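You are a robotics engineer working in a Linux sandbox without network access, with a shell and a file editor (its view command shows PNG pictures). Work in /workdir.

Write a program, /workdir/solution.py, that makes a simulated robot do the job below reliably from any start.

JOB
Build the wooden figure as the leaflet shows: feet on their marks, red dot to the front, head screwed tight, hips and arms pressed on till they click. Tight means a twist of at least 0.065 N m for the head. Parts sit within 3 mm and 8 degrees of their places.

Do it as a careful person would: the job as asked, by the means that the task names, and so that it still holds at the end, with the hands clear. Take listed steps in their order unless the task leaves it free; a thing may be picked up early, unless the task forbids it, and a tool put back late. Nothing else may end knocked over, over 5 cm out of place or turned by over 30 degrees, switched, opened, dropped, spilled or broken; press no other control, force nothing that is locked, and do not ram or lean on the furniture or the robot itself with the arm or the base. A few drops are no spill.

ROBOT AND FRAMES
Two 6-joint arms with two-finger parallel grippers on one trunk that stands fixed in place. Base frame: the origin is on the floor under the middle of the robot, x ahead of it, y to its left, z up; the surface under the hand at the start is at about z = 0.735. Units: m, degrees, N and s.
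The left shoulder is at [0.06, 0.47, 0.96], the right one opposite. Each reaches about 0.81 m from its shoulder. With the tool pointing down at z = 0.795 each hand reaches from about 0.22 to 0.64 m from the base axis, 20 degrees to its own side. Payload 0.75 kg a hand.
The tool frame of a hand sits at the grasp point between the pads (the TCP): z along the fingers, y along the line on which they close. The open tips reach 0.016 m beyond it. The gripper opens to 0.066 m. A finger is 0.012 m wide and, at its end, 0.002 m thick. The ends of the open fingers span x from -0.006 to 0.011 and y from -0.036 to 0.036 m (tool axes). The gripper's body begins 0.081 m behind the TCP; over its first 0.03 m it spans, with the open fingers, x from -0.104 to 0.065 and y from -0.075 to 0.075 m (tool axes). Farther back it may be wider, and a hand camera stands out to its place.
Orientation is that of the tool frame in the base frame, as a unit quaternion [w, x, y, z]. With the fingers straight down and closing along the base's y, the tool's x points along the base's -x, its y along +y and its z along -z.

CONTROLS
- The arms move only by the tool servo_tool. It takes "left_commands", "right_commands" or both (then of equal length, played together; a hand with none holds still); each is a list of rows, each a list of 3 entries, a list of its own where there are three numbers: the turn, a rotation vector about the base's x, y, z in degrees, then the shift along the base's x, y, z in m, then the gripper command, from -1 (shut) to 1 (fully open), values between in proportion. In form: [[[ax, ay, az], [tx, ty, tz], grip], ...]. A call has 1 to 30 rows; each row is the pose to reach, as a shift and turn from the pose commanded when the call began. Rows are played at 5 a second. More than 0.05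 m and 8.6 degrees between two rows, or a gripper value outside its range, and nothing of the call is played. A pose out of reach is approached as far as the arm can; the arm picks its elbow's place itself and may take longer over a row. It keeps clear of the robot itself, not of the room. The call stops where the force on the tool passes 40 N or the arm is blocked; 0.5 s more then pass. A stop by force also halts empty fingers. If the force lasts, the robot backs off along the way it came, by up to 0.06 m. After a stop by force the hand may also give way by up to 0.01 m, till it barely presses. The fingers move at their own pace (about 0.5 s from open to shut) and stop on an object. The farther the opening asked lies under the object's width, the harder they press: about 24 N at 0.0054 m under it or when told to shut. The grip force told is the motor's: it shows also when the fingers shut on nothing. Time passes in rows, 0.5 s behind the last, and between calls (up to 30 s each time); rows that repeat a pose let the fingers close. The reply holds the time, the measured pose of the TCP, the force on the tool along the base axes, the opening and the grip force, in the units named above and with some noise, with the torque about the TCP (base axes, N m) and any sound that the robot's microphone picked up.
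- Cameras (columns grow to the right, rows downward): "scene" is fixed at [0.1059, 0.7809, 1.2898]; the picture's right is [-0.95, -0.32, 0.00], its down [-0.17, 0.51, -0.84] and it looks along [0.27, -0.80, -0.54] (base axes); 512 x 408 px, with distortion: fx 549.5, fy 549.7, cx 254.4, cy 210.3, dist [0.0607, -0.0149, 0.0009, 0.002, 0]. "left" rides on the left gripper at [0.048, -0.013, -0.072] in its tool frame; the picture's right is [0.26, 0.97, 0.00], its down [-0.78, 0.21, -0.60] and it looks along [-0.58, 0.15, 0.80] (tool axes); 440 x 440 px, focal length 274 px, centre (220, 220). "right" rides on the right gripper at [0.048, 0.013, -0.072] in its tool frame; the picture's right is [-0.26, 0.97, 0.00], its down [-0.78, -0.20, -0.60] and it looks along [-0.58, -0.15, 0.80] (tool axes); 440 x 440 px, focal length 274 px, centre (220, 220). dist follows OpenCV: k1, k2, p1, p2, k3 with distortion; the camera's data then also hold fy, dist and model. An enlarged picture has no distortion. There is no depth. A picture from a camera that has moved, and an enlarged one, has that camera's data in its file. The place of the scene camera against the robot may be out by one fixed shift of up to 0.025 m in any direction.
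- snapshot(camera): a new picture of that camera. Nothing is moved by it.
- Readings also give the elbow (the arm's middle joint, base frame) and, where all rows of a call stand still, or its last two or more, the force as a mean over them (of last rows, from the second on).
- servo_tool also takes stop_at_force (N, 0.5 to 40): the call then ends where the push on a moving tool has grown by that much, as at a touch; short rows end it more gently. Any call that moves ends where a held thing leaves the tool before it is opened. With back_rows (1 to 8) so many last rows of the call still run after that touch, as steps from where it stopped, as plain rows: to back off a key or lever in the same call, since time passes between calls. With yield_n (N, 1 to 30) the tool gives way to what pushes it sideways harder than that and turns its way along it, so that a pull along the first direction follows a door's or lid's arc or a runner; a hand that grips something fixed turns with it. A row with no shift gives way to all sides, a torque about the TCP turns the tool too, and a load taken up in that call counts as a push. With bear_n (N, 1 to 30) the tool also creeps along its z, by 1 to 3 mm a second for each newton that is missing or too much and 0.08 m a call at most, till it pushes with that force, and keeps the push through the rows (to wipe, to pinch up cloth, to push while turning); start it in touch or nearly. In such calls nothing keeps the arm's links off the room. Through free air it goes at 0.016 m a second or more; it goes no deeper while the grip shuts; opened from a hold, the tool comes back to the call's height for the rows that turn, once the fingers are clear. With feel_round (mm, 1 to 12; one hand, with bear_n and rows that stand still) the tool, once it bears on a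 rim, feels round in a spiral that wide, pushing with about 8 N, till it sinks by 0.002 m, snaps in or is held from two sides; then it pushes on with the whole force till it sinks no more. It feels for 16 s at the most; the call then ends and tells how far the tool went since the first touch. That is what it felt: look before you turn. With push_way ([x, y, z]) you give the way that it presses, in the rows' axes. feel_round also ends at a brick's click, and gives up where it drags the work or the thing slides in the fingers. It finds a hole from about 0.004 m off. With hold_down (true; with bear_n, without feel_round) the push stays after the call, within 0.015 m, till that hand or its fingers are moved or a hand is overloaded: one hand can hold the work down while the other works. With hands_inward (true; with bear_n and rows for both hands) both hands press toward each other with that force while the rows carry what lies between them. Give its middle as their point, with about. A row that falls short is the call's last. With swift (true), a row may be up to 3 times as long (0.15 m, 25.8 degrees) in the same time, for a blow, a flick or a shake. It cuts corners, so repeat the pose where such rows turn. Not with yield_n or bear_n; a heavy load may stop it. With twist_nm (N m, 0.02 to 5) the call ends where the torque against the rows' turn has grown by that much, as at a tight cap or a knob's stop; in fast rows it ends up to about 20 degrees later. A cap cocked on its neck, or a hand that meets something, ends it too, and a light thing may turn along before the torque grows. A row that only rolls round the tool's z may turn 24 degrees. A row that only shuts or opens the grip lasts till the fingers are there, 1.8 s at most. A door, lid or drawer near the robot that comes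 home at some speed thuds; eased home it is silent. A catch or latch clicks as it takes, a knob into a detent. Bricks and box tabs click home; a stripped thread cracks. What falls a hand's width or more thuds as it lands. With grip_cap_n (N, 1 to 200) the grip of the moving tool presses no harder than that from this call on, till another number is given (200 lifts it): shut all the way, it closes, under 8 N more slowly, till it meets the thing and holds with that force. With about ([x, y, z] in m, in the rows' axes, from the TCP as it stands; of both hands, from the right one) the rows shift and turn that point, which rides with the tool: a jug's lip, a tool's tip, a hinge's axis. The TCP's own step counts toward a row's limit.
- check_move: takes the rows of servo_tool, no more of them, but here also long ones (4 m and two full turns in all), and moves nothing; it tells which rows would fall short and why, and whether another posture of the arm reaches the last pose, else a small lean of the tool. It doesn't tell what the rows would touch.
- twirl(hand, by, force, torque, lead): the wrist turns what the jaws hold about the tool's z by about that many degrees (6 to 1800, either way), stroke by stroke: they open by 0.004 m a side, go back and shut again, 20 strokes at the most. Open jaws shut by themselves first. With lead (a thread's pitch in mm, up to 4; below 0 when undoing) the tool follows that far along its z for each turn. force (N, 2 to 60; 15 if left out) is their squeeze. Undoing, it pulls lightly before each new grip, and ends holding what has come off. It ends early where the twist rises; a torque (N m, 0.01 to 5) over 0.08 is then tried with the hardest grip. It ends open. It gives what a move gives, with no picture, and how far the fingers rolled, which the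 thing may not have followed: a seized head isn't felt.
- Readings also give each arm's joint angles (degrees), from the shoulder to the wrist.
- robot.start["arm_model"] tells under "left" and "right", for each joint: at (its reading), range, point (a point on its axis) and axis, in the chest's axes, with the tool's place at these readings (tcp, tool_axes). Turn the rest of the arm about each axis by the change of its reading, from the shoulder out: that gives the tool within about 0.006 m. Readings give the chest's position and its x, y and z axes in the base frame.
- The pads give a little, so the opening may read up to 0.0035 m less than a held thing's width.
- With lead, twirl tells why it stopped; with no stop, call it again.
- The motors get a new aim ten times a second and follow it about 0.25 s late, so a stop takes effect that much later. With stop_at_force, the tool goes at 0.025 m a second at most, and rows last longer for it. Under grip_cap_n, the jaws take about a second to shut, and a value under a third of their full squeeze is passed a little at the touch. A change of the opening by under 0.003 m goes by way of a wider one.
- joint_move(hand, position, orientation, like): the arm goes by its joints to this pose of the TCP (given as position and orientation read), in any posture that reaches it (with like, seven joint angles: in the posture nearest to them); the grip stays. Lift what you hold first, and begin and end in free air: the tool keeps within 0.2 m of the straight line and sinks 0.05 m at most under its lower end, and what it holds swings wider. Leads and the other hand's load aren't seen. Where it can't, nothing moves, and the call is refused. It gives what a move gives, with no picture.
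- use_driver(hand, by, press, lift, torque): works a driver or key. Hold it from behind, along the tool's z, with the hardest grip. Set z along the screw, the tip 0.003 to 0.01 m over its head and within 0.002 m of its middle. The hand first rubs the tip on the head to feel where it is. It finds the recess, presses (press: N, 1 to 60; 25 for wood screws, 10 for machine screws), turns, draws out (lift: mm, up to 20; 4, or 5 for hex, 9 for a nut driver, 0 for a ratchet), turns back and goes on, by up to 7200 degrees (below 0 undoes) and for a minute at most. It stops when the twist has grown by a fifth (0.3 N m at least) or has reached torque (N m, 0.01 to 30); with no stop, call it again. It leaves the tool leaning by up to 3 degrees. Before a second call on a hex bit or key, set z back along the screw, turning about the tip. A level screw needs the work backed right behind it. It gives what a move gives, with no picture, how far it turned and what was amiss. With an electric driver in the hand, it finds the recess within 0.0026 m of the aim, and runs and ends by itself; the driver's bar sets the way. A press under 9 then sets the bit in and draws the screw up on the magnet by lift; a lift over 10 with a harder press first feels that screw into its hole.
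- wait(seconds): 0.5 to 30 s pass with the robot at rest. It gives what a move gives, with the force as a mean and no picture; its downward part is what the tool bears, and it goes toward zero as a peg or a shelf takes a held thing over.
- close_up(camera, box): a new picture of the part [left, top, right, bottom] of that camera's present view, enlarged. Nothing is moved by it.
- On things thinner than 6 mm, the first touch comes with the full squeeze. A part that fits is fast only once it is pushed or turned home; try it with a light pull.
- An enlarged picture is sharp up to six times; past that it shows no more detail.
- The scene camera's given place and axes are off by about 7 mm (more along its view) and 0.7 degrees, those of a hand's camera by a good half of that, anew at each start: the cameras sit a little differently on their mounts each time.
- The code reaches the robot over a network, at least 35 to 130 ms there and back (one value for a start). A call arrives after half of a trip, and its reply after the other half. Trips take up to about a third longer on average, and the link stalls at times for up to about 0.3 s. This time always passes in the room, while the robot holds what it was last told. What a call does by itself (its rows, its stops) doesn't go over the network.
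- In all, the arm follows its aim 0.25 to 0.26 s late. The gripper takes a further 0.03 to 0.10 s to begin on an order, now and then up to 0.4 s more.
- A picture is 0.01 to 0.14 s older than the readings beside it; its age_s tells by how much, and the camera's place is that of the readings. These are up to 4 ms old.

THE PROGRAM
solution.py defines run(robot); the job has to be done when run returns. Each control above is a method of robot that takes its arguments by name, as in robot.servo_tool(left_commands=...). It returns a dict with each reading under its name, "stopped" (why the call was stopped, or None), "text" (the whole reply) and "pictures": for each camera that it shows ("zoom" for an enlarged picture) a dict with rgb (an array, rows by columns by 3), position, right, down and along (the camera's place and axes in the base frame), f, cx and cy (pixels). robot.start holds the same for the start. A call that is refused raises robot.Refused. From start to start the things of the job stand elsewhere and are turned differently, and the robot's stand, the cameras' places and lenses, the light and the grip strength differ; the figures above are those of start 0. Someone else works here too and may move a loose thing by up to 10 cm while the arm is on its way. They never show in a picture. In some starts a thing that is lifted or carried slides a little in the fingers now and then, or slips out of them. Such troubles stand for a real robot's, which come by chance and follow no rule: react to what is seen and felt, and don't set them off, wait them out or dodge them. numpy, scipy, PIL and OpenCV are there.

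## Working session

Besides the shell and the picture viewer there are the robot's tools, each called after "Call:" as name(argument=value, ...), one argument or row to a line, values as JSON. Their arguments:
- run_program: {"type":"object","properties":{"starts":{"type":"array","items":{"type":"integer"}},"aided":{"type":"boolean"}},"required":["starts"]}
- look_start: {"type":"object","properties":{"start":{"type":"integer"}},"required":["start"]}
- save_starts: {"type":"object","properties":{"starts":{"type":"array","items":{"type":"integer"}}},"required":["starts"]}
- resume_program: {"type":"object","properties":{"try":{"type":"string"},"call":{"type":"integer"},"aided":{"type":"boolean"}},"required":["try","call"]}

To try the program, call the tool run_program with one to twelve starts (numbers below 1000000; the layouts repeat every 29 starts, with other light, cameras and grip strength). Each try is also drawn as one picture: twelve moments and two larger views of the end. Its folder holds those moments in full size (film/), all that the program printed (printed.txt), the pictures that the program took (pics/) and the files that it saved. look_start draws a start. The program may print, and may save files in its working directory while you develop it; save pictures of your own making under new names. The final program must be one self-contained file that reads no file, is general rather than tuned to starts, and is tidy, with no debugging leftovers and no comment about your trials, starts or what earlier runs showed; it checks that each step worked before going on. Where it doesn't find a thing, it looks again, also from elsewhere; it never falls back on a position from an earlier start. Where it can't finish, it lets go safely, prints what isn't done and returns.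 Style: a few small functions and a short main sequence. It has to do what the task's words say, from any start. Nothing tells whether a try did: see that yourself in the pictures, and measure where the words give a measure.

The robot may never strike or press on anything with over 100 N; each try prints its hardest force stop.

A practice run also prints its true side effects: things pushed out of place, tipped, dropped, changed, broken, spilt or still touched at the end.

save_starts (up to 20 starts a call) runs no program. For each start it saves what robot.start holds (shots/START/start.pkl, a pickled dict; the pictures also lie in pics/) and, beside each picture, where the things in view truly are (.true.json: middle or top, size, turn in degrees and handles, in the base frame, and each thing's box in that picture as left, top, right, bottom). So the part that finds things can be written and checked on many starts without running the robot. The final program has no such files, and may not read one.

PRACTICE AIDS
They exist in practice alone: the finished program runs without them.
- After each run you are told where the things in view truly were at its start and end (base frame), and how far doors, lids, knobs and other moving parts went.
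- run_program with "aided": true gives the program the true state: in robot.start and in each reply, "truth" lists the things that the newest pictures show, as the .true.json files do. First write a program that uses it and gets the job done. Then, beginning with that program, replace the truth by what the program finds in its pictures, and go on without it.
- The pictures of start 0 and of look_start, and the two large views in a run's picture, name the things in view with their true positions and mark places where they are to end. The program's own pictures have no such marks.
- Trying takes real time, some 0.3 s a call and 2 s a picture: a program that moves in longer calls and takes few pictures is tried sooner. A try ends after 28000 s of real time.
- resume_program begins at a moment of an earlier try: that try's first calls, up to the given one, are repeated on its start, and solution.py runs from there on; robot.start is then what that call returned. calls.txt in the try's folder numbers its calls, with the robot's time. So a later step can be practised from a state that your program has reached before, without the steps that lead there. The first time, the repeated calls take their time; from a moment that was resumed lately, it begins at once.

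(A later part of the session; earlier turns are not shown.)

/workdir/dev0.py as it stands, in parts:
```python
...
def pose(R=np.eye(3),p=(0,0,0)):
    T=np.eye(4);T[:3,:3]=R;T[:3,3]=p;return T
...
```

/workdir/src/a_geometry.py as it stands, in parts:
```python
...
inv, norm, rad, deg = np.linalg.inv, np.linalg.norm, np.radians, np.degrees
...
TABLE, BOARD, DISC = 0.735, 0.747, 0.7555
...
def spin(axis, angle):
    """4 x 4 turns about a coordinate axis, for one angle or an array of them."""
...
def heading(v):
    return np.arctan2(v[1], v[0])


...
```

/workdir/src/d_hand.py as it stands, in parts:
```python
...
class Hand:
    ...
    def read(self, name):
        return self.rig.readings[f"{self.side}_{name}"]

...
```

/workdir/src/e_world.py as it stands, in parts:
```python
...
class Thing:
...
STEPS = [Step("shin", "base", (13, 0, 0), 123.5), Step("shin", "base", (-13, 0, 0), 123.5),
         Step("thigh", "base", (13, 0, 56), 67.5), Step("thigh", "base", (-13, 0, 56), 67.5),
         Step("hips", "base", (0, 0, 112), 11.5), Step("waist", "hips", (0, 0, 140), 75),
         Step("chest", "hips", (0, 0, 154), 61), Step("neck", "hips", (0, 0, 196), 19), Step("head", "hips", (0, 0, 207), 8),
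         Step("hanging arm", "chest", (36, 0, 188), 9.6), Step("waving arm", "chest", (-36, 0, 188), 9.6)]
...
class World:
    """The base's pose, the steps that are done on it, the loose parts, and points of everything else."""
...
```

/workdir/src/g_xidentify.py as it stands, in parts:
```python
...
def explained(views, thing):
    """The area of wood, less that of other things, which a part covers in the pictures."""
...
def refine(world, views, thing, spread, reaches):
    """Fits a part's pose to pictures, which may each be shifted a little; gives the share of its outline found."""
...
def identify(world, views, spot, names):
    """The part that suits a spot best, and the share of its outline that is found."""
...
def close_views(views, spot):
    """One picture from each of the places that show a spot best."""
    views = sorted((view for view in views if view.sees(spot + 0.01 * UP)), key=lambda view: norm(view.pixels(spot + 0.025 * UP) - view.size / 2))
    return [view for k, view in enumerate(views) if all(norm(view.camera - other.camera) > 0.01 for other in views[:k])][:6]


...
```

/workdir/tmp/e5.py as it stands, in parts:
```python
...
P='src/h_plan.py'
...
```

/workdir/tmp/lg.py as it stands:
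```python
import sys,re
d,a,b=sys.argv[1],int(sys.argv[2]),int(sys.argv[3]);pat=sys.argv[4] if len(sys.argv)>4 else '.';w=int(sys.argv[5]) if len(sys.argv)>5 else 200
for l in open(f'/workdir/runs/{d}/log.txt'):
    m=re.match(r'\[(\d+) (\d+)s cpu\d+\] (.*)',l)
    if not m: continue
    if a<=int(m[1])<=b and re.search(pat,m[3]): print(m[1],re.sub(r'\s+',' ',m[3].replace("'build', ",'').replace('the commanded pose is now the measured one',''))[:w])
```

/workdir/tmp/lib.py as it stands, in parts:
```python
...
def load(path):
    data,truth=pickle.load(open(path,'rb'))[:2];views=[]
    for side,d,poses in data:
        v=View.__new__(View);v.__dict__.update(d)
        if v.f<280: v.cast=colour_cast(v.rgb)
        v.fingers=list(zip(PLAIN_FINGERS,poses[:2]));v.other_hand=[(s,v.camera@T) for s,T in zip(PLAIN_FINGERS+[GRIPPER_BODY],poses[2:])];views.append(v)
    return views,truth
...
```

View /workdir/tmp/m.png

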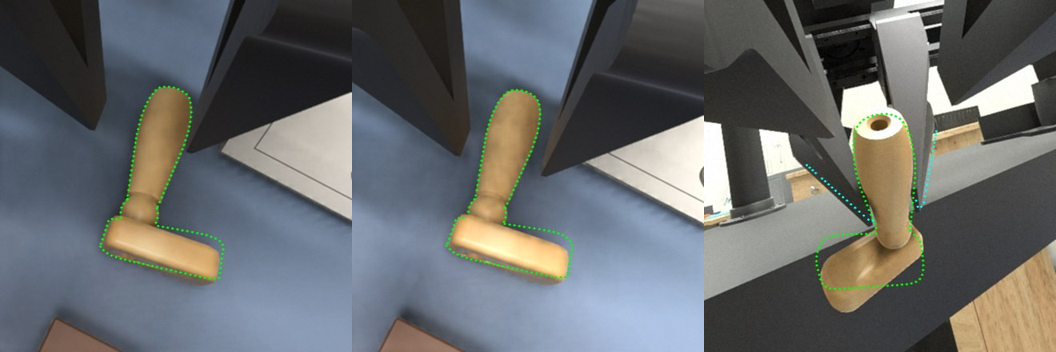

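View /workdir/tmp/m2.png

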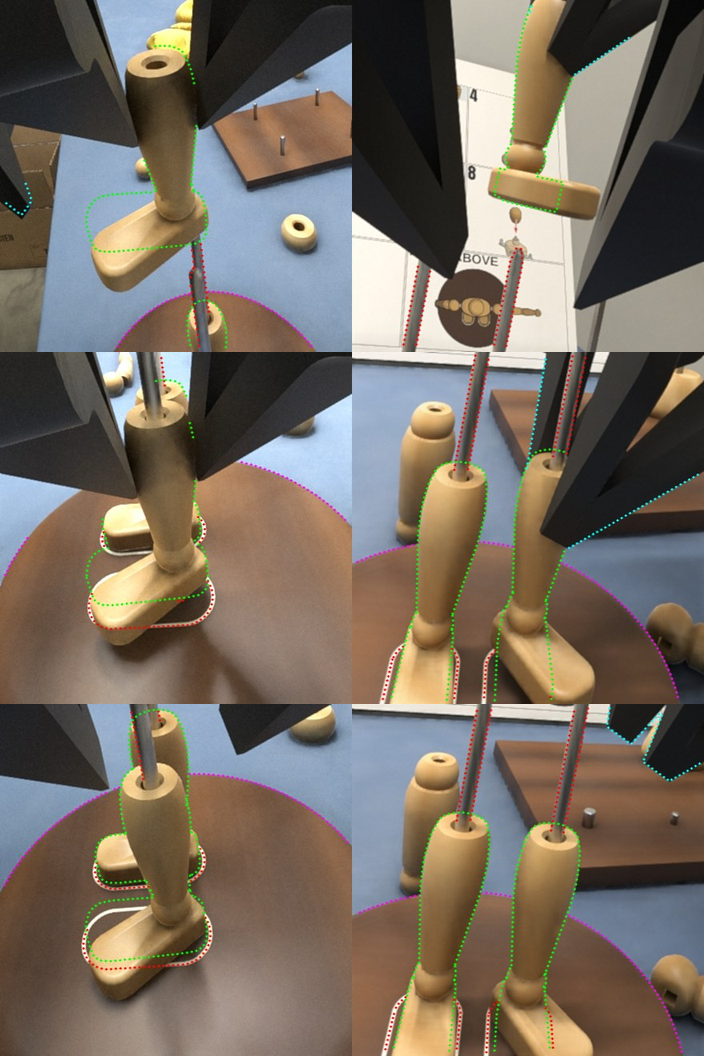

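```bash
cd /workdir; cat tmp/lib.py | head -40; cat tmp/t12.py; cat src/a_geometry.py | sed -n 1,142p
```

```text
import glob,pickle,sys
exec(''.join(open(f).read() for f in sorted(glob.glob('/workdir/src/*.py'))))
np.set_printoptions(precision=2,suppress=True,linewidth=200)
def load(path):
    data,truth=pickle.load(open(path,'rb'))[:2];views=[]
    for side,d,poses in data:
        v=View.__new__(View);v.__dict__.update(d)
        if v.f<280: v.cast=colour_cast(v.rgb)
        v.fingers=list(zip(PLAIN_FINGERS,poses[:2]));v.other_hand=[(s,v.camera@T) for s,T in zip(PLAIN_FINGERS+[GRIPPER_BODY],poses[2:])];views.append(v)
    return views,truth
def sheet(ims,cols,scale=1,path='/workdir/tmp/m.png'):
    ims=[cv2.resize(np.ascontiguousarray(i),None,fx=scale,fy=scale,interpolation=cv2.INTER_AREA) for i in ims];ims+=[ims[0]*0]*(-len(ims)%cols)
    cv2.imwrite(path,np.vstack([np.hstack(ims[k:k+cols]) for k in range(0,len(ims),cols)])[...,::-1])
exec(open('/workdir/dev/common.py').read().split('def fdebug')[0].split("def tr(name)")[1].split('\n',3)[3])
STARTS=(0,1,3,4,5,6,11,13,18,19,21)
def tworld(truth):
    w=World();truth_world(w,truth);return w
def overlay(view,bodies,step=5):
    im=view.rgb.copy()
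    for r in visible_edges(view,bodies,step):
        u=view.project(apply(bodies[int(r[0])][1],r[2:5]));cv2.circle(im,tuple(np.rint(u*8).astype(int)),7,[(0,255,0),(255,0,255),(255,0,0),(0,255,255),(255,0,0)][int(r[1])],-1,cv2.LINE_AA,3)
    return im[::-1,::-1].copy()
exec(open('/workdir/tmp/lib.py').read())
import time
_id=identify;SC={}
def identify(*a):
    r=_id(*a);SC[r[0]]=r[1];return r
for path in sys.argv[1:]:
    V,truth=load(path);w=World();P=pickle.load(open(path,'rb'));w.base=P[2];w.done=STEPS[:P[3]] if len(P)>3 else []
    wide=[v for v in V if v.f<280];close=[v for v in V if v.f>=280];t=time.time();o=[];n=[];SC.clear()
    parts=[t for t in truth if t['name'] in NAMES];C=np.array([t['centre'] for t in parts])[:,:2]
    for k in (11,60,60):
        if missing_parts(w): map_table(w,wide[:k]);S=wooden_spots(w,wide[:k]);adopt_parts(w,close,S);n.append((len(S),len(w.loose)))
    for g in w.loose:
        d=norm(C-g.middle[:2],axis=1);j=d.argmin();ok=d[j]<.025 and NAMES[parts[j]['name']]==g.name;tl=deg(np.arccos(np.clip(g.pose[2,2],-1,1)))
        if not ok or abs(tl-parts[j]['tilt'])>1.2 or parts[j]['tilt'] not in(0,89,90): o.append(f"{g.name[:3]}{'' if ok else '!!!!'} {tl:.0f}/{parts[j]['tilt']}")
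    low=sorted((round(float(SC[g]),2),g.name[:3]) for g in w.loose)[:2];rej=sorted(((round(float(s),2),g.name[:3]) for g,s in SC.items() if g not in w.loose),reverse=True)[:2]
    print(path[5:],'%.0fs'%(time.time()-t),n,', '.join(sorted(o)),'MISS',missing_parts(w),'low',low,'rej',rej,flush=True)
"""Builds the wooden figure with two soft arms, guided by the two hand cameras."""
import itertools
import re
from collections import namedtuple
from contextlib import suppress
from functools import cache, cached_property, partial

import cv2
import numpy as np
from scipy import ndimage
from scipy.optimize import least_squares
from scipy.spatial import ConvexHull, cKDTree
from scipy.spatial.transform import Rotation

cv2.setNumThreads(1)
RANDOM = np.random.default_rng(0)
inv, norm, rad, deg = np.linalg.inv, np.linalg.norm, np.radians, np.degrees

# ---------------------------------------------------------------- geometry

TABLE, BOARD, DISC = 0.735, 0.747, 0.7555
STAND = (0.177, 0.826)
UP = np.array([0.0, 0.0, 1.0])
SIDE = {"left": -1, "right": 1}
JOINT_LOW, JOINT_HIGH = rad([-175, -104, 2, -175, -105, -175]), rad([175, 70, 170, 175, 126, 175])
UPPER_ARM, FOREARM, WRIST = np.array([0.0595, 0.0, 0.3]), 0.3, 0.1997


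def spin(axis, angle):
    """4 x 4 turns about a coordinate axis, for one angle or an array of them."""
    i, j = (axis + 1) % 3, (axis + 2) % 3
    T = np.zeros(np.shape(angle) + (4, 4))
    T[..., axis, axis] = T[..., 3, 3] = 1
    T[..., i, i] = T[..., j, j] = np.cos(angle)
    T[..., j, i] = np.sin(angle)
    T[..., i, j] = -T[..., j, i]
    return T


def shift(x, y, z):
    T = np.eye(4)
    T[:3, 3] = x, y, z
    return T


def placed(T, origins):
    """The turns of the poses T at other origins."""
    T = np.array(np.broadcast_to(T, np.broadcast_shapes(T.shape[:-2], np.shape(origins)[:-1]) + (4, 4)))
    T[..., :3, 3] = origins
    return T


def raised(T, height):
    return placed(T, T[..., :3, 3] + height * UP)


def twist(x):
    """The pose that a rotation vector and a shift stand for."""
    T = shift(*x[3:6])
    T[:3, :3] = cv2.Rodrigues(np.array(x[:3], float))[0]
    return T


def turn_of(T):
    return Rotation.from_matrix(T[..., :3, :3]).as_rotvec()


def nudge(T, x):
    """T turned about its own origin and shifted, both along the parent's axes."""
    moved = twist(x) @ T
    moved[:3, 3] = T[:3, 3] + x[3:6]
    return moved


def backed(T, distance):
    """Tool poses drawn back along the fingers."""
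    return T @ shift(0, 0, -distance)


def gap(A, B):
    """The nudge that takes pose A to pose B."""
    return np.r_[turn_of(B @ inv(A)), B[:3, 3] - A[:3, 3]]


def apply(T, points):
    return points @ np.swapaxes(T[..., :3, :3], -1, -2) + (T[..., None, :3, 3] if T.ndim > 2 else T[:3, 3])


def unit(v):
    return v / np.maximum(norm(v, axis=-1, keepdims=True), 1e-12)


def heading(v):
    return np.arctan2(v[1], v[0])


def wrap(angle):
    return (angle + np.pi) % (2 * np.pi) - np.pi


def grid(*axes):
    return np.array(list(itertools.product(*axes)), float).T


def tool_turn(azimuth, lean, roll=0.0):
    """Fingers pointing down, then leant towards the azimuth and rolled (degrees)."""
    return spin(2, rad(azimuth)) @ spin(1, rad(180 - lean)) @ spin(2, rad(roll))


def shoulder(side):
    return np.array([0.06, -0.47 * SIDE[side], 0.96])


def links(side, q):
    """Poses of the elbow, the wrist and the tool at the joint angles q (... x 6)."""
    elbow = shift(*shoulder(side)) @ spin(2, q[..., 0]) @ spin(1, q[..., 1]) @ shift(*UPPER_ARM)
    wrist = elbow @ spin(1, q[..., 2]) @ shift(0, 0, FOREARM) @ spin(2, q[..., 3])
    return elbow, wrist, wrist @ spin(1, q[..., 4]) @ spin(2, q[..., 5]) @ shift(0, 0, WRIST)


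def joints(side, T, offsets=0.0):
    """Joint angles for tool poses, and by how much they clear the limits (below 0: out of reach)."""
    w = T[..., :3, 3] - WRIST * T[..., :3, 2] - shoulder(side)
    upper, kink = norm(UPPER_ARM), np.arctan2(UPPER_ARM[0], UPPER_ARM[2])
    c = ((w * w).sum(-1) - upper**2 - FOREARM**2) / (2 * upper * FOREARM)
    bend = np.arccos(np.clip(c, -1, 1))
    yaw = np.arctan2(w[..., 1], w[..., 0])
    pitch = np.arctan2(np.hypot(w[..., 0], w[..., 1]), w[..., 2]) - kink
    pitch = pitch - np.arctan2(FOREARM * np.sin(bend), upper + FOREARM * np.cos(bend))
    M = spin(1, -pitch - bend - kink) @ spin(2, -yaw) @ T
    q = np.stack([yaw, pitch, bend + kink, np.arctan2(M[..., 1, 2], M[..., 0, 2]),
                  np.arccos(np.clip(M[..., 2, 2], -1, 1)), np.arctan2(M[..., 2, 1], -M[..., 2, 0])], -1) - offsets
    room = np.minimum(q - JOINT_LOW, JOINT_HIGH - q).min(-1)
    return q, np.minimum(np.minimum(room, q[..., 4] - rad(10)), (0.985 - c) * 3)


def camera_mount(side):
    s = SIDE[side]
    u, _, v = np.linalg.svd([[-0.2558 * s, -0.7763, -0.5762], [0.9667, -0.2054 * s, -0.1525 * s], [0, -0.596, 0.803]])
    T = shift(0.0482, 0.0128 * s, -0.0726)
    T[:3, :3] = u @ v
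    return T
```

```bash
cd /workdir; cat > tmp/t30.py <<'EOF'
exec(open('/workdir/tmp/lib.py').read())
import time
for path in sys.argv[1:]:
    V,truth=load(path);w=World();P=pickle.load(open(path,'rb'));w.base=P[2];w.done=STEPS[:P[3]] if len(P)>3 else []
    close=[v for v in V if v.f>=280]
    for t in truth:
        if t['name']=='shin with foot' and t['tilt']>5:
            spot=np.r_[t['centre'][:2],TABLE];S=close_views(close,spot)
            if len(S)<2: continue
            for rep in range(3):
                th,sc=identify(w,S,spot,['shin']);R=[]
                for a in range(0,360,20):
                    x=Thing('shin',th.pose@spin(2,rad(a)));s=refine(w,S,x,[.15]*3+[.004]*3,[.004,.003,.002,.001,.0007]);R.append((round(s,2),round(explained(S,x)*10,2),a,round(deg(heading((inv(th.pose)@x.pose)[:,0])))))
                print(path[5:],t['tilt'],len(S),'id %.2f ex %.2f'%(sc,explained(S,th)*10),'tilt %.0f'%deg(np.arccos(th.pose[2,2])),'toe z %.2f'%th.pose[2,1],[tuple(map(float,r)) for r in sorted(R)[::-1][:4]],flush=True)
EOF
ls runs/*/survey*.pkl | wc -l; python3 tmp/t30.py runs/023_start4/survey_0150.pkl $(ls runs/023_start6/survey*.pkl | head -1) $(ls runs/023_start3/survey*.pkl | head -1) $(ls runs/023_start19/survey*.pkl | head -1)
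```

```text
92
023_start4/survey_0150.pkl 88 6 id 0.64 ex 5.65 tilt 89 toe z -0.00 [(0.64, 5.66, 20.0, 0.0), (0.64, 5.64, 0.0, 0.0), (0.63, 5.63, 340.0, -1.0), (0.62, 5.66, 40.0, 1.0)]
023_start4/survey_0150.pkl 88 6 id 0.64 ex 5.65 tilt 89 toe z -0.00 [(0.64, 5.65, 20.0, 0.0), (0.63, 5.64, 0.0, 0.0), (0.62, 5.66, 40.0, 1.0), (0.62, 5.63, 340.0, -1.0)]
023_start4/survey_0150.pkl 88 6 id 0.64 ex 5.64 tilt 89 toe z 0.01 [(0.64, 5.66, 20.0, 1.0), (0.63, 5.66, 40.0, 1.0), (0.63, 5.64, 0.0, 0.0), (0.63, 5.63, 340.0, 0.0)]
023_start6/survey_0158.pkl 87 5 id 0.75 ex 4.22 tilt 87 toe z -1.00 [(0.75, 4.22, 340.0, -1.0), (0.75, 4.22, 20.0, 1.0), (0.74, 4.22, 0.0, 0.0), (0.73, 4.22, 40.0, 2.0)]
023_start6/survey_0158.pkl 87 5 id 0.75 ex 4.22 tilt 87 toe z -1.00 [(0.75, 4.22, 340.0, -1.0), (0.75, 4.22, 20.0, 1.0), (0.74, 4.22, 0.0, 0.0), (0.67, 4.17, 40.0, 6.0)]
023_start6/survey_0158.pkl 87 5 id 0.76 ex 4.22 tilt 87 toe z -1.00 [(0.75, 4.22, 340.0, -1.0), (0.75, 4.22, 20.0, 0.0), (0.75, 4.22, 0.0, -1.0), (0.63, 3.8, 40.0, 21.0)]
023_start3/survey_0161.pkl 88 6 id 0.64 ex 5.53 tilt 89 toe z -0.00 [(0.63, 5.53, 20.0, 0.0), (0.62, 5.52, 0.0, 0.0), (0.6, 5.52, 340.0, -1.0), (0.59, 5.53, 40.0, 1.0)]
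023_start3/survey_0161.pkl 88 6 id 0.64 ex 5.41 tilt 87 toe z 0.02 [(0.63, 5.53, 0.0, 1.0), (0.62, 5.53, 340.0, 0.0), (0.62, 5.53, 20.0, 1.0), (0.6, 5.54, 40.0, 3.0)]
023_start3/survey_0161.pkl 88 6 id 0.64 ex 5.41 tilt 87 toe z 0.02 [(0.63, 5.53, 20.0, 1.0), (0.62, 5.53, 0.0, 1.0), (0.61, 5.54, 40.0, 2.0), (0.61, 5.53, 340.0, 0.0)]
023_start19/survey_0167.pkl 88 6 id 0.66 ex 5.55 tilt 89 toe z 0.01 [(0.65, 5.55, 340.0, 0.0), (0.65, 5.55, 0.0, 0.0), (0.64, 5.54, 20.0, 0.0), (0.49, 4.44, 320.0, -35.0)]
023_start19/survey_0167.pkl 88 6 id 0.65 ex 5.55 tilt 89 toe z 0.01 [(0.65, 5.54, 0.0, 0.0), (0.64, 5.55, 340.0, 0.0), (0.63, 5.54, 20.0, 0.0), (0.49, 3.92, 60.0, 58.0)]
023_start19/survey_0167.pkl 88 6 id 0.66 ex 5.54 tilt 89 toe z 0.02 [(0.66, 5.55, 340.0, 0.0), (0.65, 5.55, 0.0, 0.0), (0.63, 5.54, 20.0, 0.0), (0.48, 4.42, 320.0, -37.0)]
023_start19/survey_0167.pkl 88 6 id 0.68 ex 5.37 tilt 87 toe z 0.02 [(0.65, 5.45, 340.0, -1.0), (0.64, 5.45, 20.0, 0.0), (0.64, 5.45, 0.0, -1.0), (0.54, 4.44, 320.0, -45.0)]
023_start19/survey_0167.pkl 88 6 id 0.69 ex 5.37 tilt 87 toe z 0.02 [(0.64, 5.45, 20.0, 0.0), (0.64, 5.45, 0.0, -1.0), (0.63, 5.45, 340.0, -2.0), (0.55, 4.46, 320.0, -44.0)]
023_start19/survey_0167.pkl 88 6 id 0.70 ex 5.37 tilt 87 toe z 0.02 [(0.65, 5.45, 20.0, 0.0), (0.63, 5.45, 340.0, -1.0), (0.63, 5.45, 0.0, -1.0), (0.54, 4.47, 320.0, -43.0)]
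```

```bash
cd /workdir; for s in 1 5 18 6; do echo == $s; python3 tmp/lg.py 023_start$s 0 9999 'TROUBLE|left the tool|thud|CHECKPOINT' 170 | awk '/CHECKPOINT/{printf "%s:%s ",$1,$3;next}{print "\n"$0}'; echo; done
```

```text
== 1
37:survey 185:shift 185:step0 232:step1 282:step2 325:step3 366:step4 424:step5 488:step6 543:step7 585:step8 715:step9 
830 TROUBLE the hanging arm does not go on ['carry_out', 'put_on', 'engage'] TRUE base[0.366, 0.079] y-91.0 shi(13,8,28 y1 t0) thi(-13,-0,84 y-64 t0) shi(-13,9,28 y-1 t0) thi
830:clear 865:survey 926:step9 974:step10 1037:clear 
== 5
37:survey 160:shift 183:step0 223:step1 270:step2 308:step3 351:step4 396:step5 440:step6 
458  servo_tool {} stopped in row 8 (left hand): the held thing left the tool; stopped in row 8 (left hand): the held thing left the tool; 

458 TROUBLE the left hand was stopped: stopped in row 8 (left hand): the held thing left the tool; ['carry_out', 'put_on', 'approach', 'travel', 'play'] TRUE base[0.305, 0.09
458:clear 490:survey 551:step6 617:step7 661:step8 
685 TROUBLE the head does not rest as it was put down ['carry_out', 'fetch', 'move_over'] TRUE base[0.305, 0.099] y-89.0 shi(12,9,28 y1 t0) thi(13,1,84 y175 t0) shi(-14,9,28 
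685:clear 705:survey 761:step8 
767 TROUBLE the head is not where it was ['carry_out', 'fetch', 'pick', 'grasp'] TRUE base[0.305, 0.099] y-89.0 shi(12,9,28 y1 t0) thi(13,1,84 y175 t0) shi(-14,9,28 y0 t0) th
767:clear 788:survey 877:step8 989:step9 1069:step10 
1069 TROUBLE there is no way to bring the waving arm to the figure ['keep_trying', 'carry_out', 'fetch'] TRUE base[0.306, 0.096] y-91.0 shi(13,9,28 y0 t0) thi(13,0,84 y175 t0)
1069:clear 1097:survey 1154:step10 1201:clear 
== 18
37:survey 155:shift 201:step0 238:step1 288:step2 332:step3 378:step4 
388 TROUBLE the fingers did not get hold of the hips ['carry_out', 'fetch', 'pick', 'grasp'] TRUE base[0.351, 0.065] y-87.0 shi(-13,8,28 y-2 t0) thi(12,-1,84 y175 t0) shi(13,
388:clear 410:survey 483:step4 541:step5 586:step6 658:step7 708:step8 
735 TROUBLE the head is not where it was ['carry_out', 'fetch', 'pick', 'grasp'] TRUE base[0.351, 0.065] y-87.0 shi(-13,9,28 y-2 t0) thi(13,0,84 y175 t0) shi(14,9,28 y-2 t0) 
735:clear 757:survey 842:step8 938:step9 982:step10 
982 TROUBLE there is no way to bring the waving arm to the figure ['keep_trying', 'carry_out', 'fetch'] TRUE base[0.351, 0.062] y-89.0 shi(-13,8,28 y-2 t0) thi(12,-0,84 y176 
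982:clear 1004:survey 1051:step10 1099:clear 
== 6
37:survey 175:shift 199:survey 281:step0 325:step1 
368 TROUBLE the shin is not in the fingers as it should be ['carry_out', 'put_on', 'approach', 'watch'] TRUE base[0.351, 0.06] y-92.0 shi(12,8,28 y3 t0) shi(-22,-7,167 y125 t
368:clear 398:survey 444:step1 495:step2 540:step3 579:step4 620:step5 666:step6 708:step7 750:step8 873:step9 921:step10 967:clear 
```

```bash
cd /workdir; cat src/h_plan.py
```

```text
# ---------------------------------------------------------------- choosing grasps and viewpoints

ALL_ROUND = np.arange(0, 360, 15)

# Where the fingers meet a part (mm), the frame in which they point down at no lean, their azimuths in it, the width
# between them, how far their tips reach past that place, and a penalty; from 1 on, the grip only serves on the table.
Grip = namedtuple("Grip", "place frame azimuths width depths penalty")


def limb_grips(*rows):
    """Grips across the limbs of a flat arm, from the rows (x, z, slope of the limb, width, penalty)."""
    return [Grip((x, 0, z), spin(1, rad(slope)) @ spin(0, rad(roll)), (0, 180), width, (4, 2.5), penalty)
            for x, z, slope, width, penalty in rows for roll in (80, 90, 100)]


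def girth_grip(z, width, depths, penalty=0):
    return Grip((0, 0, z), np.eye(4), ALL_ROUND, width, depths, penalty)


def end_grip(length):
    return Grip((0, 0, length / 2), spin(0, np.pi / 2), (0, 180), length, (3.5,), 1.4)


GRIPS = {
    "shin": [girth_grip(45, 17.1, (9, 5)), girth_grip(27, 14, (4,), 1), end_grip(56)],
    "thigh": [girth_grip(39, 21.3, (10, 6)), girth_grip(16, 17, (4,), 1), end_grip(56)],
    "hips": [Grip((0, 0, 41), np.eye(4), (0, 90, 180, 270), 4.9, (8, 5), 0),
             Grip((0, 0, 9), np.eye(4), (0, 180), 30.4, (5,), 0.6), Grip((0, 0, 9), np.eye(4), (90, 270), 50, (6,), 1),
             Grip((0, 0, 72), np.eye(4), (0, 90, 180, 270), 4.9, (4,), 1)],
    "waist": [girth_grip(7.5, 24, (4.5,)), end_grip(14)],
    "chest": [Grip((0, 0, 31), np.eye(4), (0, 180), 29.2, (11,), 0), Grip((0, 0, 11), np.eye(4), (90, 270), 38.5, (5,), 0.8),
              *(Grip((0, 0, 21), spin(0, rad(face)), (0, 180), 42, (6,), 1) for face in (-90, 90))],
    "neck": [girth_grip(6.3, 14, (3.5,)), end_grip(11)],
    "head": [girth_grip(19.5, 25.7, (11, 6)), end_grip(34)],
    "hanging arm": limb_grips((16.9, -29.5, 72.3, 12, 0), (13, -17, 72.3, 13.8, 1), (22.7, -54, 81.6, 11.8, 0.7)),
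    "waving arm": limb_grips((-15.5, 1.3, 4.6, 13.8, 0), (-31, 2.6, 4.6, 12.2, 0.7), (-51.2, 13.1, 53, 11.8, 1)),
    "base": [Grip((0, 0, z), np.eye(4), (90, 270), 29.6, (9,), 0) for z in (40, 70, 100)],
    "steady": [Grip((0, 0, 9), np.eye(4), (0, 180), 30.4, (12,), 0), Grip((0, 0, 9), np.eye(4), (90, 270), 50, (9,), 0.3)],
}
SPARE, APPROACH = 0.01, 0.035

# Tool poses in a part's frame, as the hand comes to it and as the shut fingers have squared it.
Grasp = namedtuple("Grasp", "tool held width penalty")


@cache
def grasps_of(name, purpose=None):
    """The grasps at which the gripper is clear of a part."""
    found, tree = [], cKDTree(skin_of(SHAPES[name]))
    skews = [spin(axis, rad(a)) for axis in (0, 2) for a in (-20, 20)] * ((purpose or name) in ("hips", "chest"))
    for grip in GRIPS[purpose or name]:
        azimuth, lean = grid(grip.azimuths, np.arange(-180, 180, 10))
        square = shift(*np.array(grip.place) / 1000) @ grip.frame @ tool_turn(azimuth, lean)
        variants = [(square, np.eye(4), depth, grip.penalty + 0.25 * k) for k, depth in enumerate(grip.depths)]
        variants += [(square[lean % 20 == 10], skew, grip.depths[-1], 1.3) for skew in skews]
        for turns, skew, depth, penalty in variants:
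            offset = shift(0 if name == "head" else -0.0033, 0, (depth - 16) / 1000)
            centres = gripper_centres(turns @ skew @ offset, grip.width / 1000 + 0.003)
            clear = (tree.query(centres, distance_upper_bound=0.047)[0] > BALLS[:, 3]).all(1)
            found += [(T @ skew @ offset, T @ offset, grip.width / 1000, penalty) for T in turns[clear]]
    return Grasp(*map(np.array, zip(*found)))


def merit(hand, room, paths, openings):
    """How good each path of tool poses (n x k) is for reach and clearance; -inf where it will not do."""
    keys = np.c_[np.rint(paths[:, 0, :3].reshape(len(paths), -1) * 3000), np.rint(openings * 1e4)] + 0.0
    _, first, back = np.unique(keys, axis=0, return_index=True, return_inverse=True)
    q, reach = hand.solve(paths[first])
    reach, gaps, openings = reach.min(1), np.full(len(first), 0.03), openings[first]
    gaps[WRIST * -paths[first, 0, 2, 2] + paths[first, 0, 2, 3] < TABLE + 0.046] = 0
    for k, opening in itertools.product(range(q.shape[1]), np.unique(openings)):
        alive = (reach > rad(2)) & (gaps > 0.0004) & (openings == opening)
        if alive.any():
            gaps[alive] = np.minimum(gaps[alive], room.clearance(hand, q[alive, k], opening, lift=0.004))
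    score = np.minimum(reach / rad(18), 1) + 1.5 * np.sqrt(np.clip(gaps / 0.008, 0, 1))
    return np.where((reach > rad(2)) & (gaps > 0.0004), score, -np.inf)[back.ravel()]


def lean_of(T):
    """The tool's lean in degrees, counted positive where the hand camera is on the lower side."""
    return deg(np.arccos(np.clip(-T[..., 2, 2], -1, 1))) * np.where(T[..., 2, 0] < 0.1, 1, -1)


Plan = namedtuple("Plan", "score hand thing grasp held width goal drop then", defaults=[None])


def pick_merit(world, hand, thing, grasps):
    tools = thing.pose @ grasps.tool
    paths = np.stack([tools, backed(tools, 0.015), backed(tools, APPROACH), raised(tools, 0.03)], 1)
    return merit(hand, world.room(), paths, grasps.width + SPARE) - grasps.penalty - 0.4 * (lean_of(tools) / 45) ** 2


def place_merit(world, hand, thing, tools, widths, drop):
    """Merit of lowering a part by the drop to these tool poses, letting go and drawing back."""
    low = raised(tools, 0.001)
    paths = np.stack([low, backed(low, 0.02), backed(low, 0.045)] + [raised(tools, h) for h in (drop / 2, drop + 0.003, drop + 0.016)], 1)
    return merit(hand, world.room([thing]), paths, widths + 0.006)


def plans_for(world, hands, thing, goals, step=None, handed=False):
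    """Ways to take a part, from its place or the other hand, to the goal poses on the table or the figure, best first."""
    grasps, plans, screwed = grasps_of(thing.name), [], step is not None and step.name == "head"
    drop = step.slide / 1000 if step else 0.006
    for hand in hands:
        picks = -grasps.penalty if handed else pick_merit(world, hand, thing, grasps)
        usable = (picks > -np.inf) & (grasps.penalty < (1 if step else 2))
        g, k = (a.ravel() for a in np.meshgrid(np.arange(len(goals)), np.flatnonzero(usable)))
        tools = goals[g] @ grasps.held[k]
        fits = abs(lean_of(tools)) < (2 if screwed else 120)
        g, k, tools = g[fits], k[fits], tools[fits]
        if len(k):
            score = picks[k] + place_merit(world, hand, thing, tools, grasps.width[k], drop)
            score -= 0.5 * np.minimum(abs(lean_of(tools) - 28) / 45, 1.5) ** 2 + 0.1 * screwed * hand.solve(tools)[0][:, 5]
            order = np.argsort(-score)
            best = set(order[:20 if handed else 6]) | set(order[np.unique(g[order], return_index=True)[1]])
            plans += [Plan(score[n], hand, thing, *(field[k[n]] for field in grasps[:3]), goals[g[n]], drop)
                      for n in best if score[n] > -np.inf]
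    return sorted(plans, key=lambda plan: -plan.score)


def least_gaps(centres, other_centres, radii):
    return (norm(centres[..., None, :] - other_centres[..., None, :, :], axis=-1) - radii[:, None] - radii).min((-2, -1))


def meeting(world, giving, taking):
    """The giver's plan, ending at the best place in free air that suits the grasps of both hands."""
    poses = placed(np.eye(4), RANDOM.uniform((0.24, -0.15, 0.82), (0.5, 0.15, 1.1), (6000, 3)))
    poses[:, :3, :3] = Rotation.random(len(poses), RANDOM).as_matrix()
    reach = np.minimum(*(plan.hand.solve(poses @ plan.held)[1] for plan in (giving, taking)))
    poses = poses[np.argsort(poses[:, 2, 3] - np.minimum(reach, 0.3) * 3)[:80]]
    room, score, arms = world.room([giving.thing]), giving.score + taking.score - 5 * (poses[:, 2, 3] - 0.82), []
    for plan in (giving, taking):
        tools, openings = poses @ plan.held, np.full(len(poses), plan.width + SPARE)
        score += merit(plan.hand, room, np.stack([tools, backed(tools, 0.045)], 1), openings)
        centres, radii = arm_balls(plan.hand, plan.hand.solve(tools)[0], 0)
        arms.append(centres[:, radii > 0.0125])
    score[least_gaps(*arms, radii[radii > 0.0125]) < 0.02] = -np.inf
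    score[room.distance(apply(poses, load_of(giving.thing, np.eye(4)))).min(1) < 0.035] = -np.inf
    return giving._replace(score=score.max(), goal=poses[score.argmax()], then=taking)


def handover_plans(world, hands, thing, goals, step):
    """Ways for one hand to hold a part up, so that the other can take it with a grasp that serves for the step."""
    grasps, plans = grasps_of(thing.name), []
    for hand in hands:
        picks = pick_merit(world, hand, thing, grasps)
        usable = np.argsort(-picks)[:min((picks > -np.inf).sum(), 150)]
        for taking in plans_for(world, [hand.other] * (len(usable) > 0), thing, goals, step, handed=True)[:20]:
            gaps = np.minimum(*(least_gaps(gripper_centres(grasps.held[usable], grasps.width[usable] + spare),
                                           gripper_centres(taking.held, taking.width + SPARE - spare), BALLS[:, 3])
                                for spare in (0, SPARE)))
            score = np.where(gaps > 0.003, picks[usable] + np.minimum(gaps, 0.015) / 0.005, -np.inf)
            giving = Plan(score.max(), hand, thing, *(field[usable[score.argmax()]] for field in grasps[:3]), None, 0)
            plans.append(meeting(world, giving, taking) if giving.score > -np.inf else giving)
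    return [plan for plan in plans if plan.score > -np.inf]


def passable(world, plan):
    """Whether the hand has free paths to the part, and with the part to above its goal."""
    hand, thing, start = plan.hand, plan.thing, plan.thing.pose @ plan.grasp
    stops = home(hand), backed(start, APPROACH), raised(start, 0.03), raised(plan.goal @ plan.held, plan.drop + 0.016)
    q, load = hand.solve(np.array(stops))[0], load_of(thing, inv(plan.held))
    return route(hand, world.room(), q[0], q[1], plan.width + SPARE) is not None and (
        world.holds(thing.name, thing.pose) or route(hand, world.room([thing]), q[2], q[3], plan.width, load) is not None)


def best_of(world, plans):
    """The best passable plan, or after setbacks one of the better ones; None if there is none."""
    plans = sorted(plans, key=lambda plan: 0.3 * world.setbacks * RANDOM.random() - plan.score)
    return next((plan for plan in plans[:25] if passable(world, plan)), None)


def free_spots(world, without, radius, worth):
    """Places on the bare table with that much room around them, ranked by the room and by worth(places)."""
    spots, points = MAP[::2, ::2].reshape(-1, 3), world.room(without).tree.data
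    edge = ndimage.distance_transform_edt(world.ground == TABLE)[::2, ::2].ravel() * CELL
    low, tall = (cKDTree(points[points[:, 2] > TABLE + height, :2]).query(spots[:, :2])[0] for height in (-0.01, 0.12))
    spare = np.min([low, edge, spots[:, 0] - STAND[0]], 0) - radius
    score, chosen = np.minimum(spare, 0.04) + 0.5 * np.minimum(tall - radius, 0.13) + worth(spots), []
    for k in np.argsort(-np.where(spare > 0.005, score, -9))[:(spare > 0.005).sum()]:
        if len(chosen) < 14 and all(norm(spots[k] - spot) > 0.035 for spot in chosen):
            chosen.append(spots[k])
    return chosen


def reaches_to(places):
    """The level distances of places from the nearer and from the farther shoulder."""
    return np.sort([norm((places - shoulder(side))[..., :2], axis=-1) for side in SIDE], 0)


def resting_poses(world, thing):
    """Sets of poses at free spots, turned every way, in which a part stands upright or lies as it did."""
    rests = [np.eye(4)] * (not thing.name.endswith("arm")) + [placed(thing.pose, np.zeros(3))] * int(thing.pose[2, 2] < 0.45)
    sets = []
    for rest in rests:
        points = apply(rest, skin_of(thing.shape))
        middle = np.r_[(points.min(0) + points.max(0))[:2] / 2, points[:, 2].min()]
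        spots = free_spots(world, [thing], norm((points - middle)[:, :2], axis=1).max(),
                           lambda places: np.minimum(places[:, 0], 0.27) - 0.5 * np.maximum(reaches_to(places)[1], 0.56))
        sets += [(k, shift(*spot) @ spin(2, rad(ALL_ROUND[::2])) @ shift(*-middle) @ rest) for k, spot in enumerate(spots)]
    return [poses for _, poses in sorted(sets, key=lambda item: item[0])]


def standing_plans(world, hands, thing):
    """Ways to take a part and to stand it upright, or lay an arm flat, at its own place."""
    upright = shift(*thing.middle[:2], TABLE) @ spin(2, rad(ALL_ROUND[::3]))
    return plans_for(world, hands, thing, thing.pose[None] if thing.name.endswith("arm") else upright)


def relay_plans(world, hands, thing, onward):
    """Ways to put a part elsewhere on the table, scored also by the plans that onward(part) then finds."""
    found, pose = [], thing.pose
    for count, goals in enumerate(resting_poses(world, thing)):
        scores = {}
        for plan in plans_for(world, hands, thing, goals):
            key = 0 if thing.name in ROUND and goals[0, 2, 2] > 0.99 else plan.goal.tobytes()
            if key not in scores:
                thing.pose = plan.goal
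                scores[key], thing.pose = max((after.score for after in onward(thing)), default=-np.inf), pose
            found += [plan._replace(score=min(plan.score, scores[key]))] * int(scores[key] > -np.inf)
        if any(plan.score > 4 - 0.25 * count for plan in found):
            break
    return found


def handiness(places, fronts=(-1, 0)):
    """How well both hands can work on a figure that stands at these places and faces these ways; 0 at best."""
    near, far = reaches_to(places)
    askew = np.arccos(np.clip(-np.asarray(fronts)[..., 0], -1, 1))
    flaws = (near - 0.505) / 0.01, (far - 0.6) / 0.06, (0.3 - places[..., 0]) / 0.05, askew / rad(35) - 0.2
    return -sum(np.maximum(flaw, 0) for flaw in flaws)


def in_the_way(things, places):
    """For each thing, whether it would be in the way of the base at each of the places."""
    return np.array([cKDTree(thing.skin[:, :2]).query(places[..., :2])[0] < 0.071 for thing in things])


def standing_of(base, facing=True):
    """How handy the base is where it stands; low if it is not flat on the table."""
    return handiness(base.pose[:3, 3], base.pose[:2, 1] if facing else (-1, 0)) - 6 * perched(base.pose)


def base_site(world, base):
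    """The handiest place for the base at which few parts are in the way; its present place if that is nearly as good."""
    def worth(places):
        crowd = in_the_way([thing for thing in world.loose if thing is not base], places).sum(0)
        return handiness(places) - 0.5 * crowd - 2 * norm((places - base.pose[:3, 3])[..., :2], axis=-1)

    spots = free_spots(world, world.loose, 0.062, lambda places: 0.1 * worth(places))
    return spots[0] if spots and worth(spots[0]) > standing_of(base, False) + 0.6 else base.pose[:3, 3]


def base_plans(world, hands, base, site):
    """Ways to bring the base to the site and to turn it to face the robot, or at least more nearly so."""
    goals = shift(*site[:2], DISC) @ spin(2, rad(90 + np.array([0, -15, 15, -45, 45, -90, 90, -135, 135, 180])))
    gains = handiness(goals[:, :3, 3], goals[:, :2, 1]) - standing_of(base)
    return [plan._replace(score=plan.score + 1.5 * handiness(site, plan.goal[:2, 1]))
            for plan in plans_for(world, hands, base, goals[gains > 0.4])]


def observer_post(world, hand, tools, point):
    """A pose from which the other hand sees the point from the side while this hand passes these poses."""
    observer = hand.other
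    azimuth, lean, roll, distance, dip = grid(ALL_ROUND, (5, 20, 35, 50), (-35, 0, 35), (0.17, 0.22, 0.29), (4, 20))
    poses = observer.aimed(point, tool_turn(azimuth, lean, roll), distance, dip)
    q, reach = observer.solve(poses)
    sight = unit((poses @ observer.mount)[:, :3, 3] - point)
    own = unit(((tools[0] @ hand.mount)[:3, 3] - point) * [1, 1, 0])
    score = (2 * np.minimum(abs(sight @ np.cross(own, UP)), 0.9) - 2.5 * abs(sight[:, 2] - 0.2) - 3 * distance
             + 0.4 * np.minimum(reach / rad(15), 1) - abs(roll) / 300 - 0.05 * abs(q - observer.q).max(1))
    worker = hand.solve(tools)[0]
    things = [thing.skin for thing in world.figure + world.loose if thing is not hand.held]
    room = Room([world.fixed, arm_skin(hand, worker, 0.04)] + things)
    blinds = Room([arm_skin(hand, worker[0], hand.opening, 0)] + things)
    order = np.argsort(-np.where(reach > rad(4), score, -99))[:(reach > rad(4)).sum()]
    for batch in np.array_split(order, len(order) // 60 + 1):
        rays = point + sight[batch, None] * np.linspace(0.03, 0.15, 21)[:, None]
        good = (room.clearance(observer, q[batch], observer.opening) > 0.014) & (blinds.distance(rays).min(1) > 0.006)
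        for k in batch[good][:3]:
            if route(observer, world.room([hand.held], observer), observer.q, q[k], observer.opening) is not None:
                return poses[k]
    raise Trouble("there is no place to watch from")
```

```bash
cd /workdir; python3 tmp/lg.py 023_start1 715 831 . 150 | cut -c1-150 | head -40; echo; python3 tmp/lg.py 023_start5 661 790 . 150 | head -30;  python3 tmp/lg.py 023_start5 1069 1160 'best|adopt|refind' 150;  python3 tmp/lg.py 023_start18 378 390 . 150;  python3 tmp/lg.py 023_start18 708 736 . 150
```

```text
715 measure [0.58 0.75] miss [-0.33 -2.04 -0.01 0.85 -0.66 0.17] hips [-0.06 -0.02 0.28] chest [0.01 0.02 1.2 ]
715 check OK head miss [-0.33 -2.04 -0.01 0.85 -0.66 0.17] TRUE base[0.366, 0.079] y-91.0 shi(13,8,28 y1 t0) thi(-13,-0,84 y-64 t0) shi(-13,9,28 y-1 t
715 CHECKPOINT step9 715
715 best_of hanging arm left score 3.00 at [0.33 0.24 0.74] lean -10->82 goal [0.36 0.11 0.94]
722 refind hanging arm 0.65 [-0. 0. 0.31 0.99 -0.52 0.05]
725 refind hanging arm 0.67 [ 0. 0. 0.1 0.15 -0.11 0.08]
731 grasp hanging arm width 9.5/11.8 hold err [ 0. -0.24 0.01 0.56 0. 0.11] skew 0
733 find_base right [-0.25 -0.07 -1.53 -0.87 -1.04 -0.14]
739 measure [0.51 0.7 ] miss [-0.09 -0.9 -1.18 0.28 2.58 23.54] hips [0.16 0.03 0.41] chest [-0.04 -0. -0.27]
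741 marks -89.0 -> -89.0 ([0.366, 0.079, 0.807], -91.0, 0)
744 measure [0.78 0.8 ] miss [ 1.45 -1.45 -1.16 -0.86 -0.66 23.79] hips [0.04 0.06 0.85] chest [-0.05 0.08 0.96]
749 measure [0.74 0.74] miss [-0.33 -0.05 0.52 0.88 -0.01 15.96] hips [0.09 0.08 0.62] chest [-0.07 -0.04 1.05]
756 measure [0.71 0.71] miss [-0.63 1.73 0.22 -1.68 -1.32 7.25] hips [0.07 0.09 0.58] chest [-0.08 0.04 1.49]
760 measure [0.68 0.69] miss [-0.35 1.24 0.25 -2.12 -1.42 9.77] hips [0.04 0.06 0.55] chest [-0.07 -0.01 0.98]
766 measure [0.7 0.7] miss [-0.3 0.74 -0.21 0.33 0.43 8.62] hips [0.04 0.07 0.58] chest [-0.08 0.02 1.04]
770 measure [0.7 0.73] miss [-0.35 0.94 -0.29 -0.62 0.06 17.75] hips [ 0.01 -0.01 0.7 ] chest [-0.06 -0.02 0.94]
776 measure [0.7 0.7] miss [-0.89 1.56 0.41 0.45 -0.02 8.43] hips [0.03 0.04 0.51] chest [-0.08 -0.02 1.11]
780 measure [0.69 0.72] miss [-0.83 0.99 0.36 -0.53 -0.3 14.15] hips [-0. 0. 0.45] chest [-0.06 -0.01 1.15]
786 measure [0.71 0.7 ] miss [-0.34 1.21 -0.19 0.88 0.66 8.6 ] hips [0.02 0.04 0.42] chest [-0.09 -0. 1.19]
790 measure [0.71 0.73] miss [-0.3 1.38 -0.41 0.59 0.84 15.73] hips [-0.04 -0.04 0.64] chest [-0.05 -0.01 0.98]
797 measure [0.7 0.7] miss [-0.8 1.67 0.4 0.7 -1.21 8.49] hips [0.01 0.05 0.36] chest [-0.08 -0.01 1.18]
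801 measure [0.73 0.74] miss [-0.59 0.91 0.45 -0.58 -1.69 11.28] hips [0.01 0.03 0.74] chest [-0.07 -0. 0.88]
808 measure [0.71 0.7 ] miss [-0.88 1.57 0.02 0.13 -0.21 8.52] hips [0.02 0.06 0.42] chest [-0.09 0.02 1.28]
812 measure [0.71 0.75] miss [-0.72 1.31 -0.01 -0.11 -0.44 13.37] hips [-0.02 -0.02 0.51] chest [-0.06 0.01 1.09]
819 measure [0.72 0.7 ] miss [-0.52 1.33 -0.19 0.37 0.17 8.57] hips [-0.01 0.03 0.5 ] chest [-0.09 0.02 1.16]
823 measure [0.7 0.73] miss [-0.62 1.72 -0.26 -0.01 0.52 15.8 ] hips [-0.01 -0.03 0.55] chest [-0.07 -0.03 1.09]
829 measure [0.72 0.71] miss [-1.06 1.17 0.44 0.3 0.2 8.53] hips [0.03 0.05 0.39] chest [-0.09 -0.03 1.29]
830 TROUBLE the hanging arm does not go on ['carry_out', 'put_on', 'engage'] TRUE base[0.366, 0.079] y-91.0 shi(13,8,28 y1 t0) thi(-13,-0,84 y-64 t0) 
830 CHECKPOINT clear 830

661 measure [0.84 0.75] miss [ 0.19 0.35 -0. 0.36 -0.15 0.17] hips [0.04 0.02 0.39] chest [0.01 0.07 1.11]
661 check OK neck miss [ 0.19 0.35 -0. 0.36 -0.15 0.17] TRUE base[0.305, 0.099] y-89.0 shi(12,9,28 y1 t0) thi(13,1,84 y175 t0) shi(-14,9,28 y0 t0) thi(-14
661 CHECKPOINT step8 661
661 best_of none of 0
661 best_of none of 0
661 best_of head right score 4.40 at [ 0.37 -0.09 0.76] lean 20->20 goal [ 0.31 -0.05 0.73]
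666 refind head 0.76 [ 0.01 -0.04 -0.15 -0.25 0.66 0.09]
669 refind head 0.78 [-0.02 -0.03 -0.05 -0.11 -0.07 0.24]
675 grasp head width 23.9/25.7 hold err [-0.43 0.08 0.06 0.74 0. 1.01] skew 0
684 set_down at [ 0.31 -0.05 0.73] miss
685 refind head 0.49 [ 0.01 0.01 -0.05 -2.12 -0.17 0.03]
685 TROUBLE the head does not rest as it was put down ['carry_out', 'fetch', 'move_over'] TRUE base[0.305, 0.099] y-89.0 shi(12,9,28 y1 t0) thi(13,1,84 y1
685 CHECKPOINT clear 685
687 find_base left [-0.26 0.55 0.05 -0.58 0.48 0.56]
690 find_base left [-0.05 -0.09 0.08 1.34 -0.88 0.27]
693 find_base left [ 0.08 0.25 -0.45 0.88 -0.47 0.82]
696 find_base left [-0.38 0.4 0.44 1.02 -0.84 0.14]
701 find_base right [-0.29 -0.32 0.85 1.96 -1.01 0.29]
704 find_base right [-0.41 -0.17 0.74 2.22 -1.76 0.44]
705 CHECKPOINT survey 705
761 adopt spots 4 missing [] odd ['waving arm 20 vs waving arm 89']
761 CHECKPOINT step8 761
761 best_of head left score 4.41 at [ 0.31 -0.05 0.75] lean 0->0 goal [0.3 0.1 0.96]
767 refind head 0.0 [-0. -0. 0. 0. 0. 0.]
767 TROUBLE the head is not where it was ['carry_out', 'fetch', 'pick', 'grasp'] TRUE base[0.305, 0.099] y-89.0 shi(12,9,28 y1 t0) thi(13,1,84 y175 t0) sh
767 CHECKPOINT clear 767
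769 find_base left [-0.7 0.5 0.9 -1.48 0.28 1.42]
772 find_base left [-0. -0.08 -1.16 1.7 -0.28 0.02]
776 find_base left [-0.34 0.27 -1.65 1.06 -0.45 0.35]
779 find_base left [-0.21 0.22 -0.42 1.41 0.35 0.56]
1069 best_of none of 0
1069 best_of none of 0
1069 best_of none of 0
1069 best_of none of 0
1154 adopt spots 4 missing [] odd []
1154 best_of waving arm right score 3.84 at [ 0.27 -0.06 0.74] lean 9->80 goal [0.3 0.06 0.94]
1159 refind waving arm 0.76 [ 0.01 0. 0.44 1.75 -0.62 0.09]
378 measure [0.81 0.69] miss [ 0.28 -0.05 -0. -0.92 -0.36 -0.79] hips [0. 0. 0.] chest [0. 0. 0.]
378 check OK thigh miss [ 0.28 -0.05 -0. -0.92 -0.36 -0.79] TRUE base[0.351, 0.065] y-87.0 shi(-13,8,28 y-2 t0) thi(12,-1,84 y175 t0) shi(13,8,28 y-3 t0) 
378 CHECKPOINT step4 378
378 best_of none of 0
378 best_of hips right score 11.24 at [ 0.58 -0.12 0.77] lean -24->-33 goal [ 0.34 -0.04 0.82] HANDOVER
383 refind hips 0.84 [-0.03 -0.04 -0.11 0.44 -0.59 -0.28]
385 refind hips 0.88 [-0.04 -0.09 -0.14 -0.29 0.03 -0.45]
388 TROUBLE the fingers did not get hold of the hips ['carry_out', 'fetch', 'pick', 'grasp'] TRUE base[0.351, 0.065] y-87.0 shi(-13,8,28 y-2 t0) thi(12,-1
388 CHECKPOINT clear 388
708 measure [0.76 0.79] miss [ 0.24 -0.25 0. -0.14 0.78 -0.93] hips [0.1 0.03 0.21] chest [ 0.03 -0.07 1.38]
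708 check OK neck miss [ 0.24 -0.25 0. -0.14 0.78 -0.93] TRUE base[0.351, 0.065] y-87.0 shi(-13,9,28 y-2 t0) thi(13,0,84 y175 t0) shi(14,9,28 y-2 t0) thi(
708 CHECKPOINT step8 708
708 best_of none of 0
708 best_of none of 0
708 best_of head right score 4.67 at [ 0.44 -0.11 0.76] lean 20->20 goal [ 0.27 -0.01 0.73]
713 refind head 0.96 [-0.01 0.03 0.56 -0.26 1.1 -0.42]
715 refind head 0.88 [ 0.01 0.03 -0.04 0.45 -0.28 -0.25]
721 grasp head width 23.5/25.7 hold err [ 0.02 -0.09 0.12 -0.44 0. -0.99] skew 0
729 set_down at [ 0.27 -0.01 0.73] miss
730 refind head 0.65 [-0.01 0. -0. 0.72 0.97 0.13]
730 best_of head left score 4.82 at [ 0.27 -0. 0.75] lean 0->0 goal [0.35 0.06 0.96]
735 refind head 0.0 [0. 0. 0. 0. 0. 0.]
735 TROUBLE the head is not where it was ['carry_out', 'fetch', 'pick', 'grasp'] TRUE base[0.351, 0.065] y-87.0 shi(-13,9,28 y-2 t0) thi(13,0,84 y175 t0) 
735 CHECKPOINT clear 735
```

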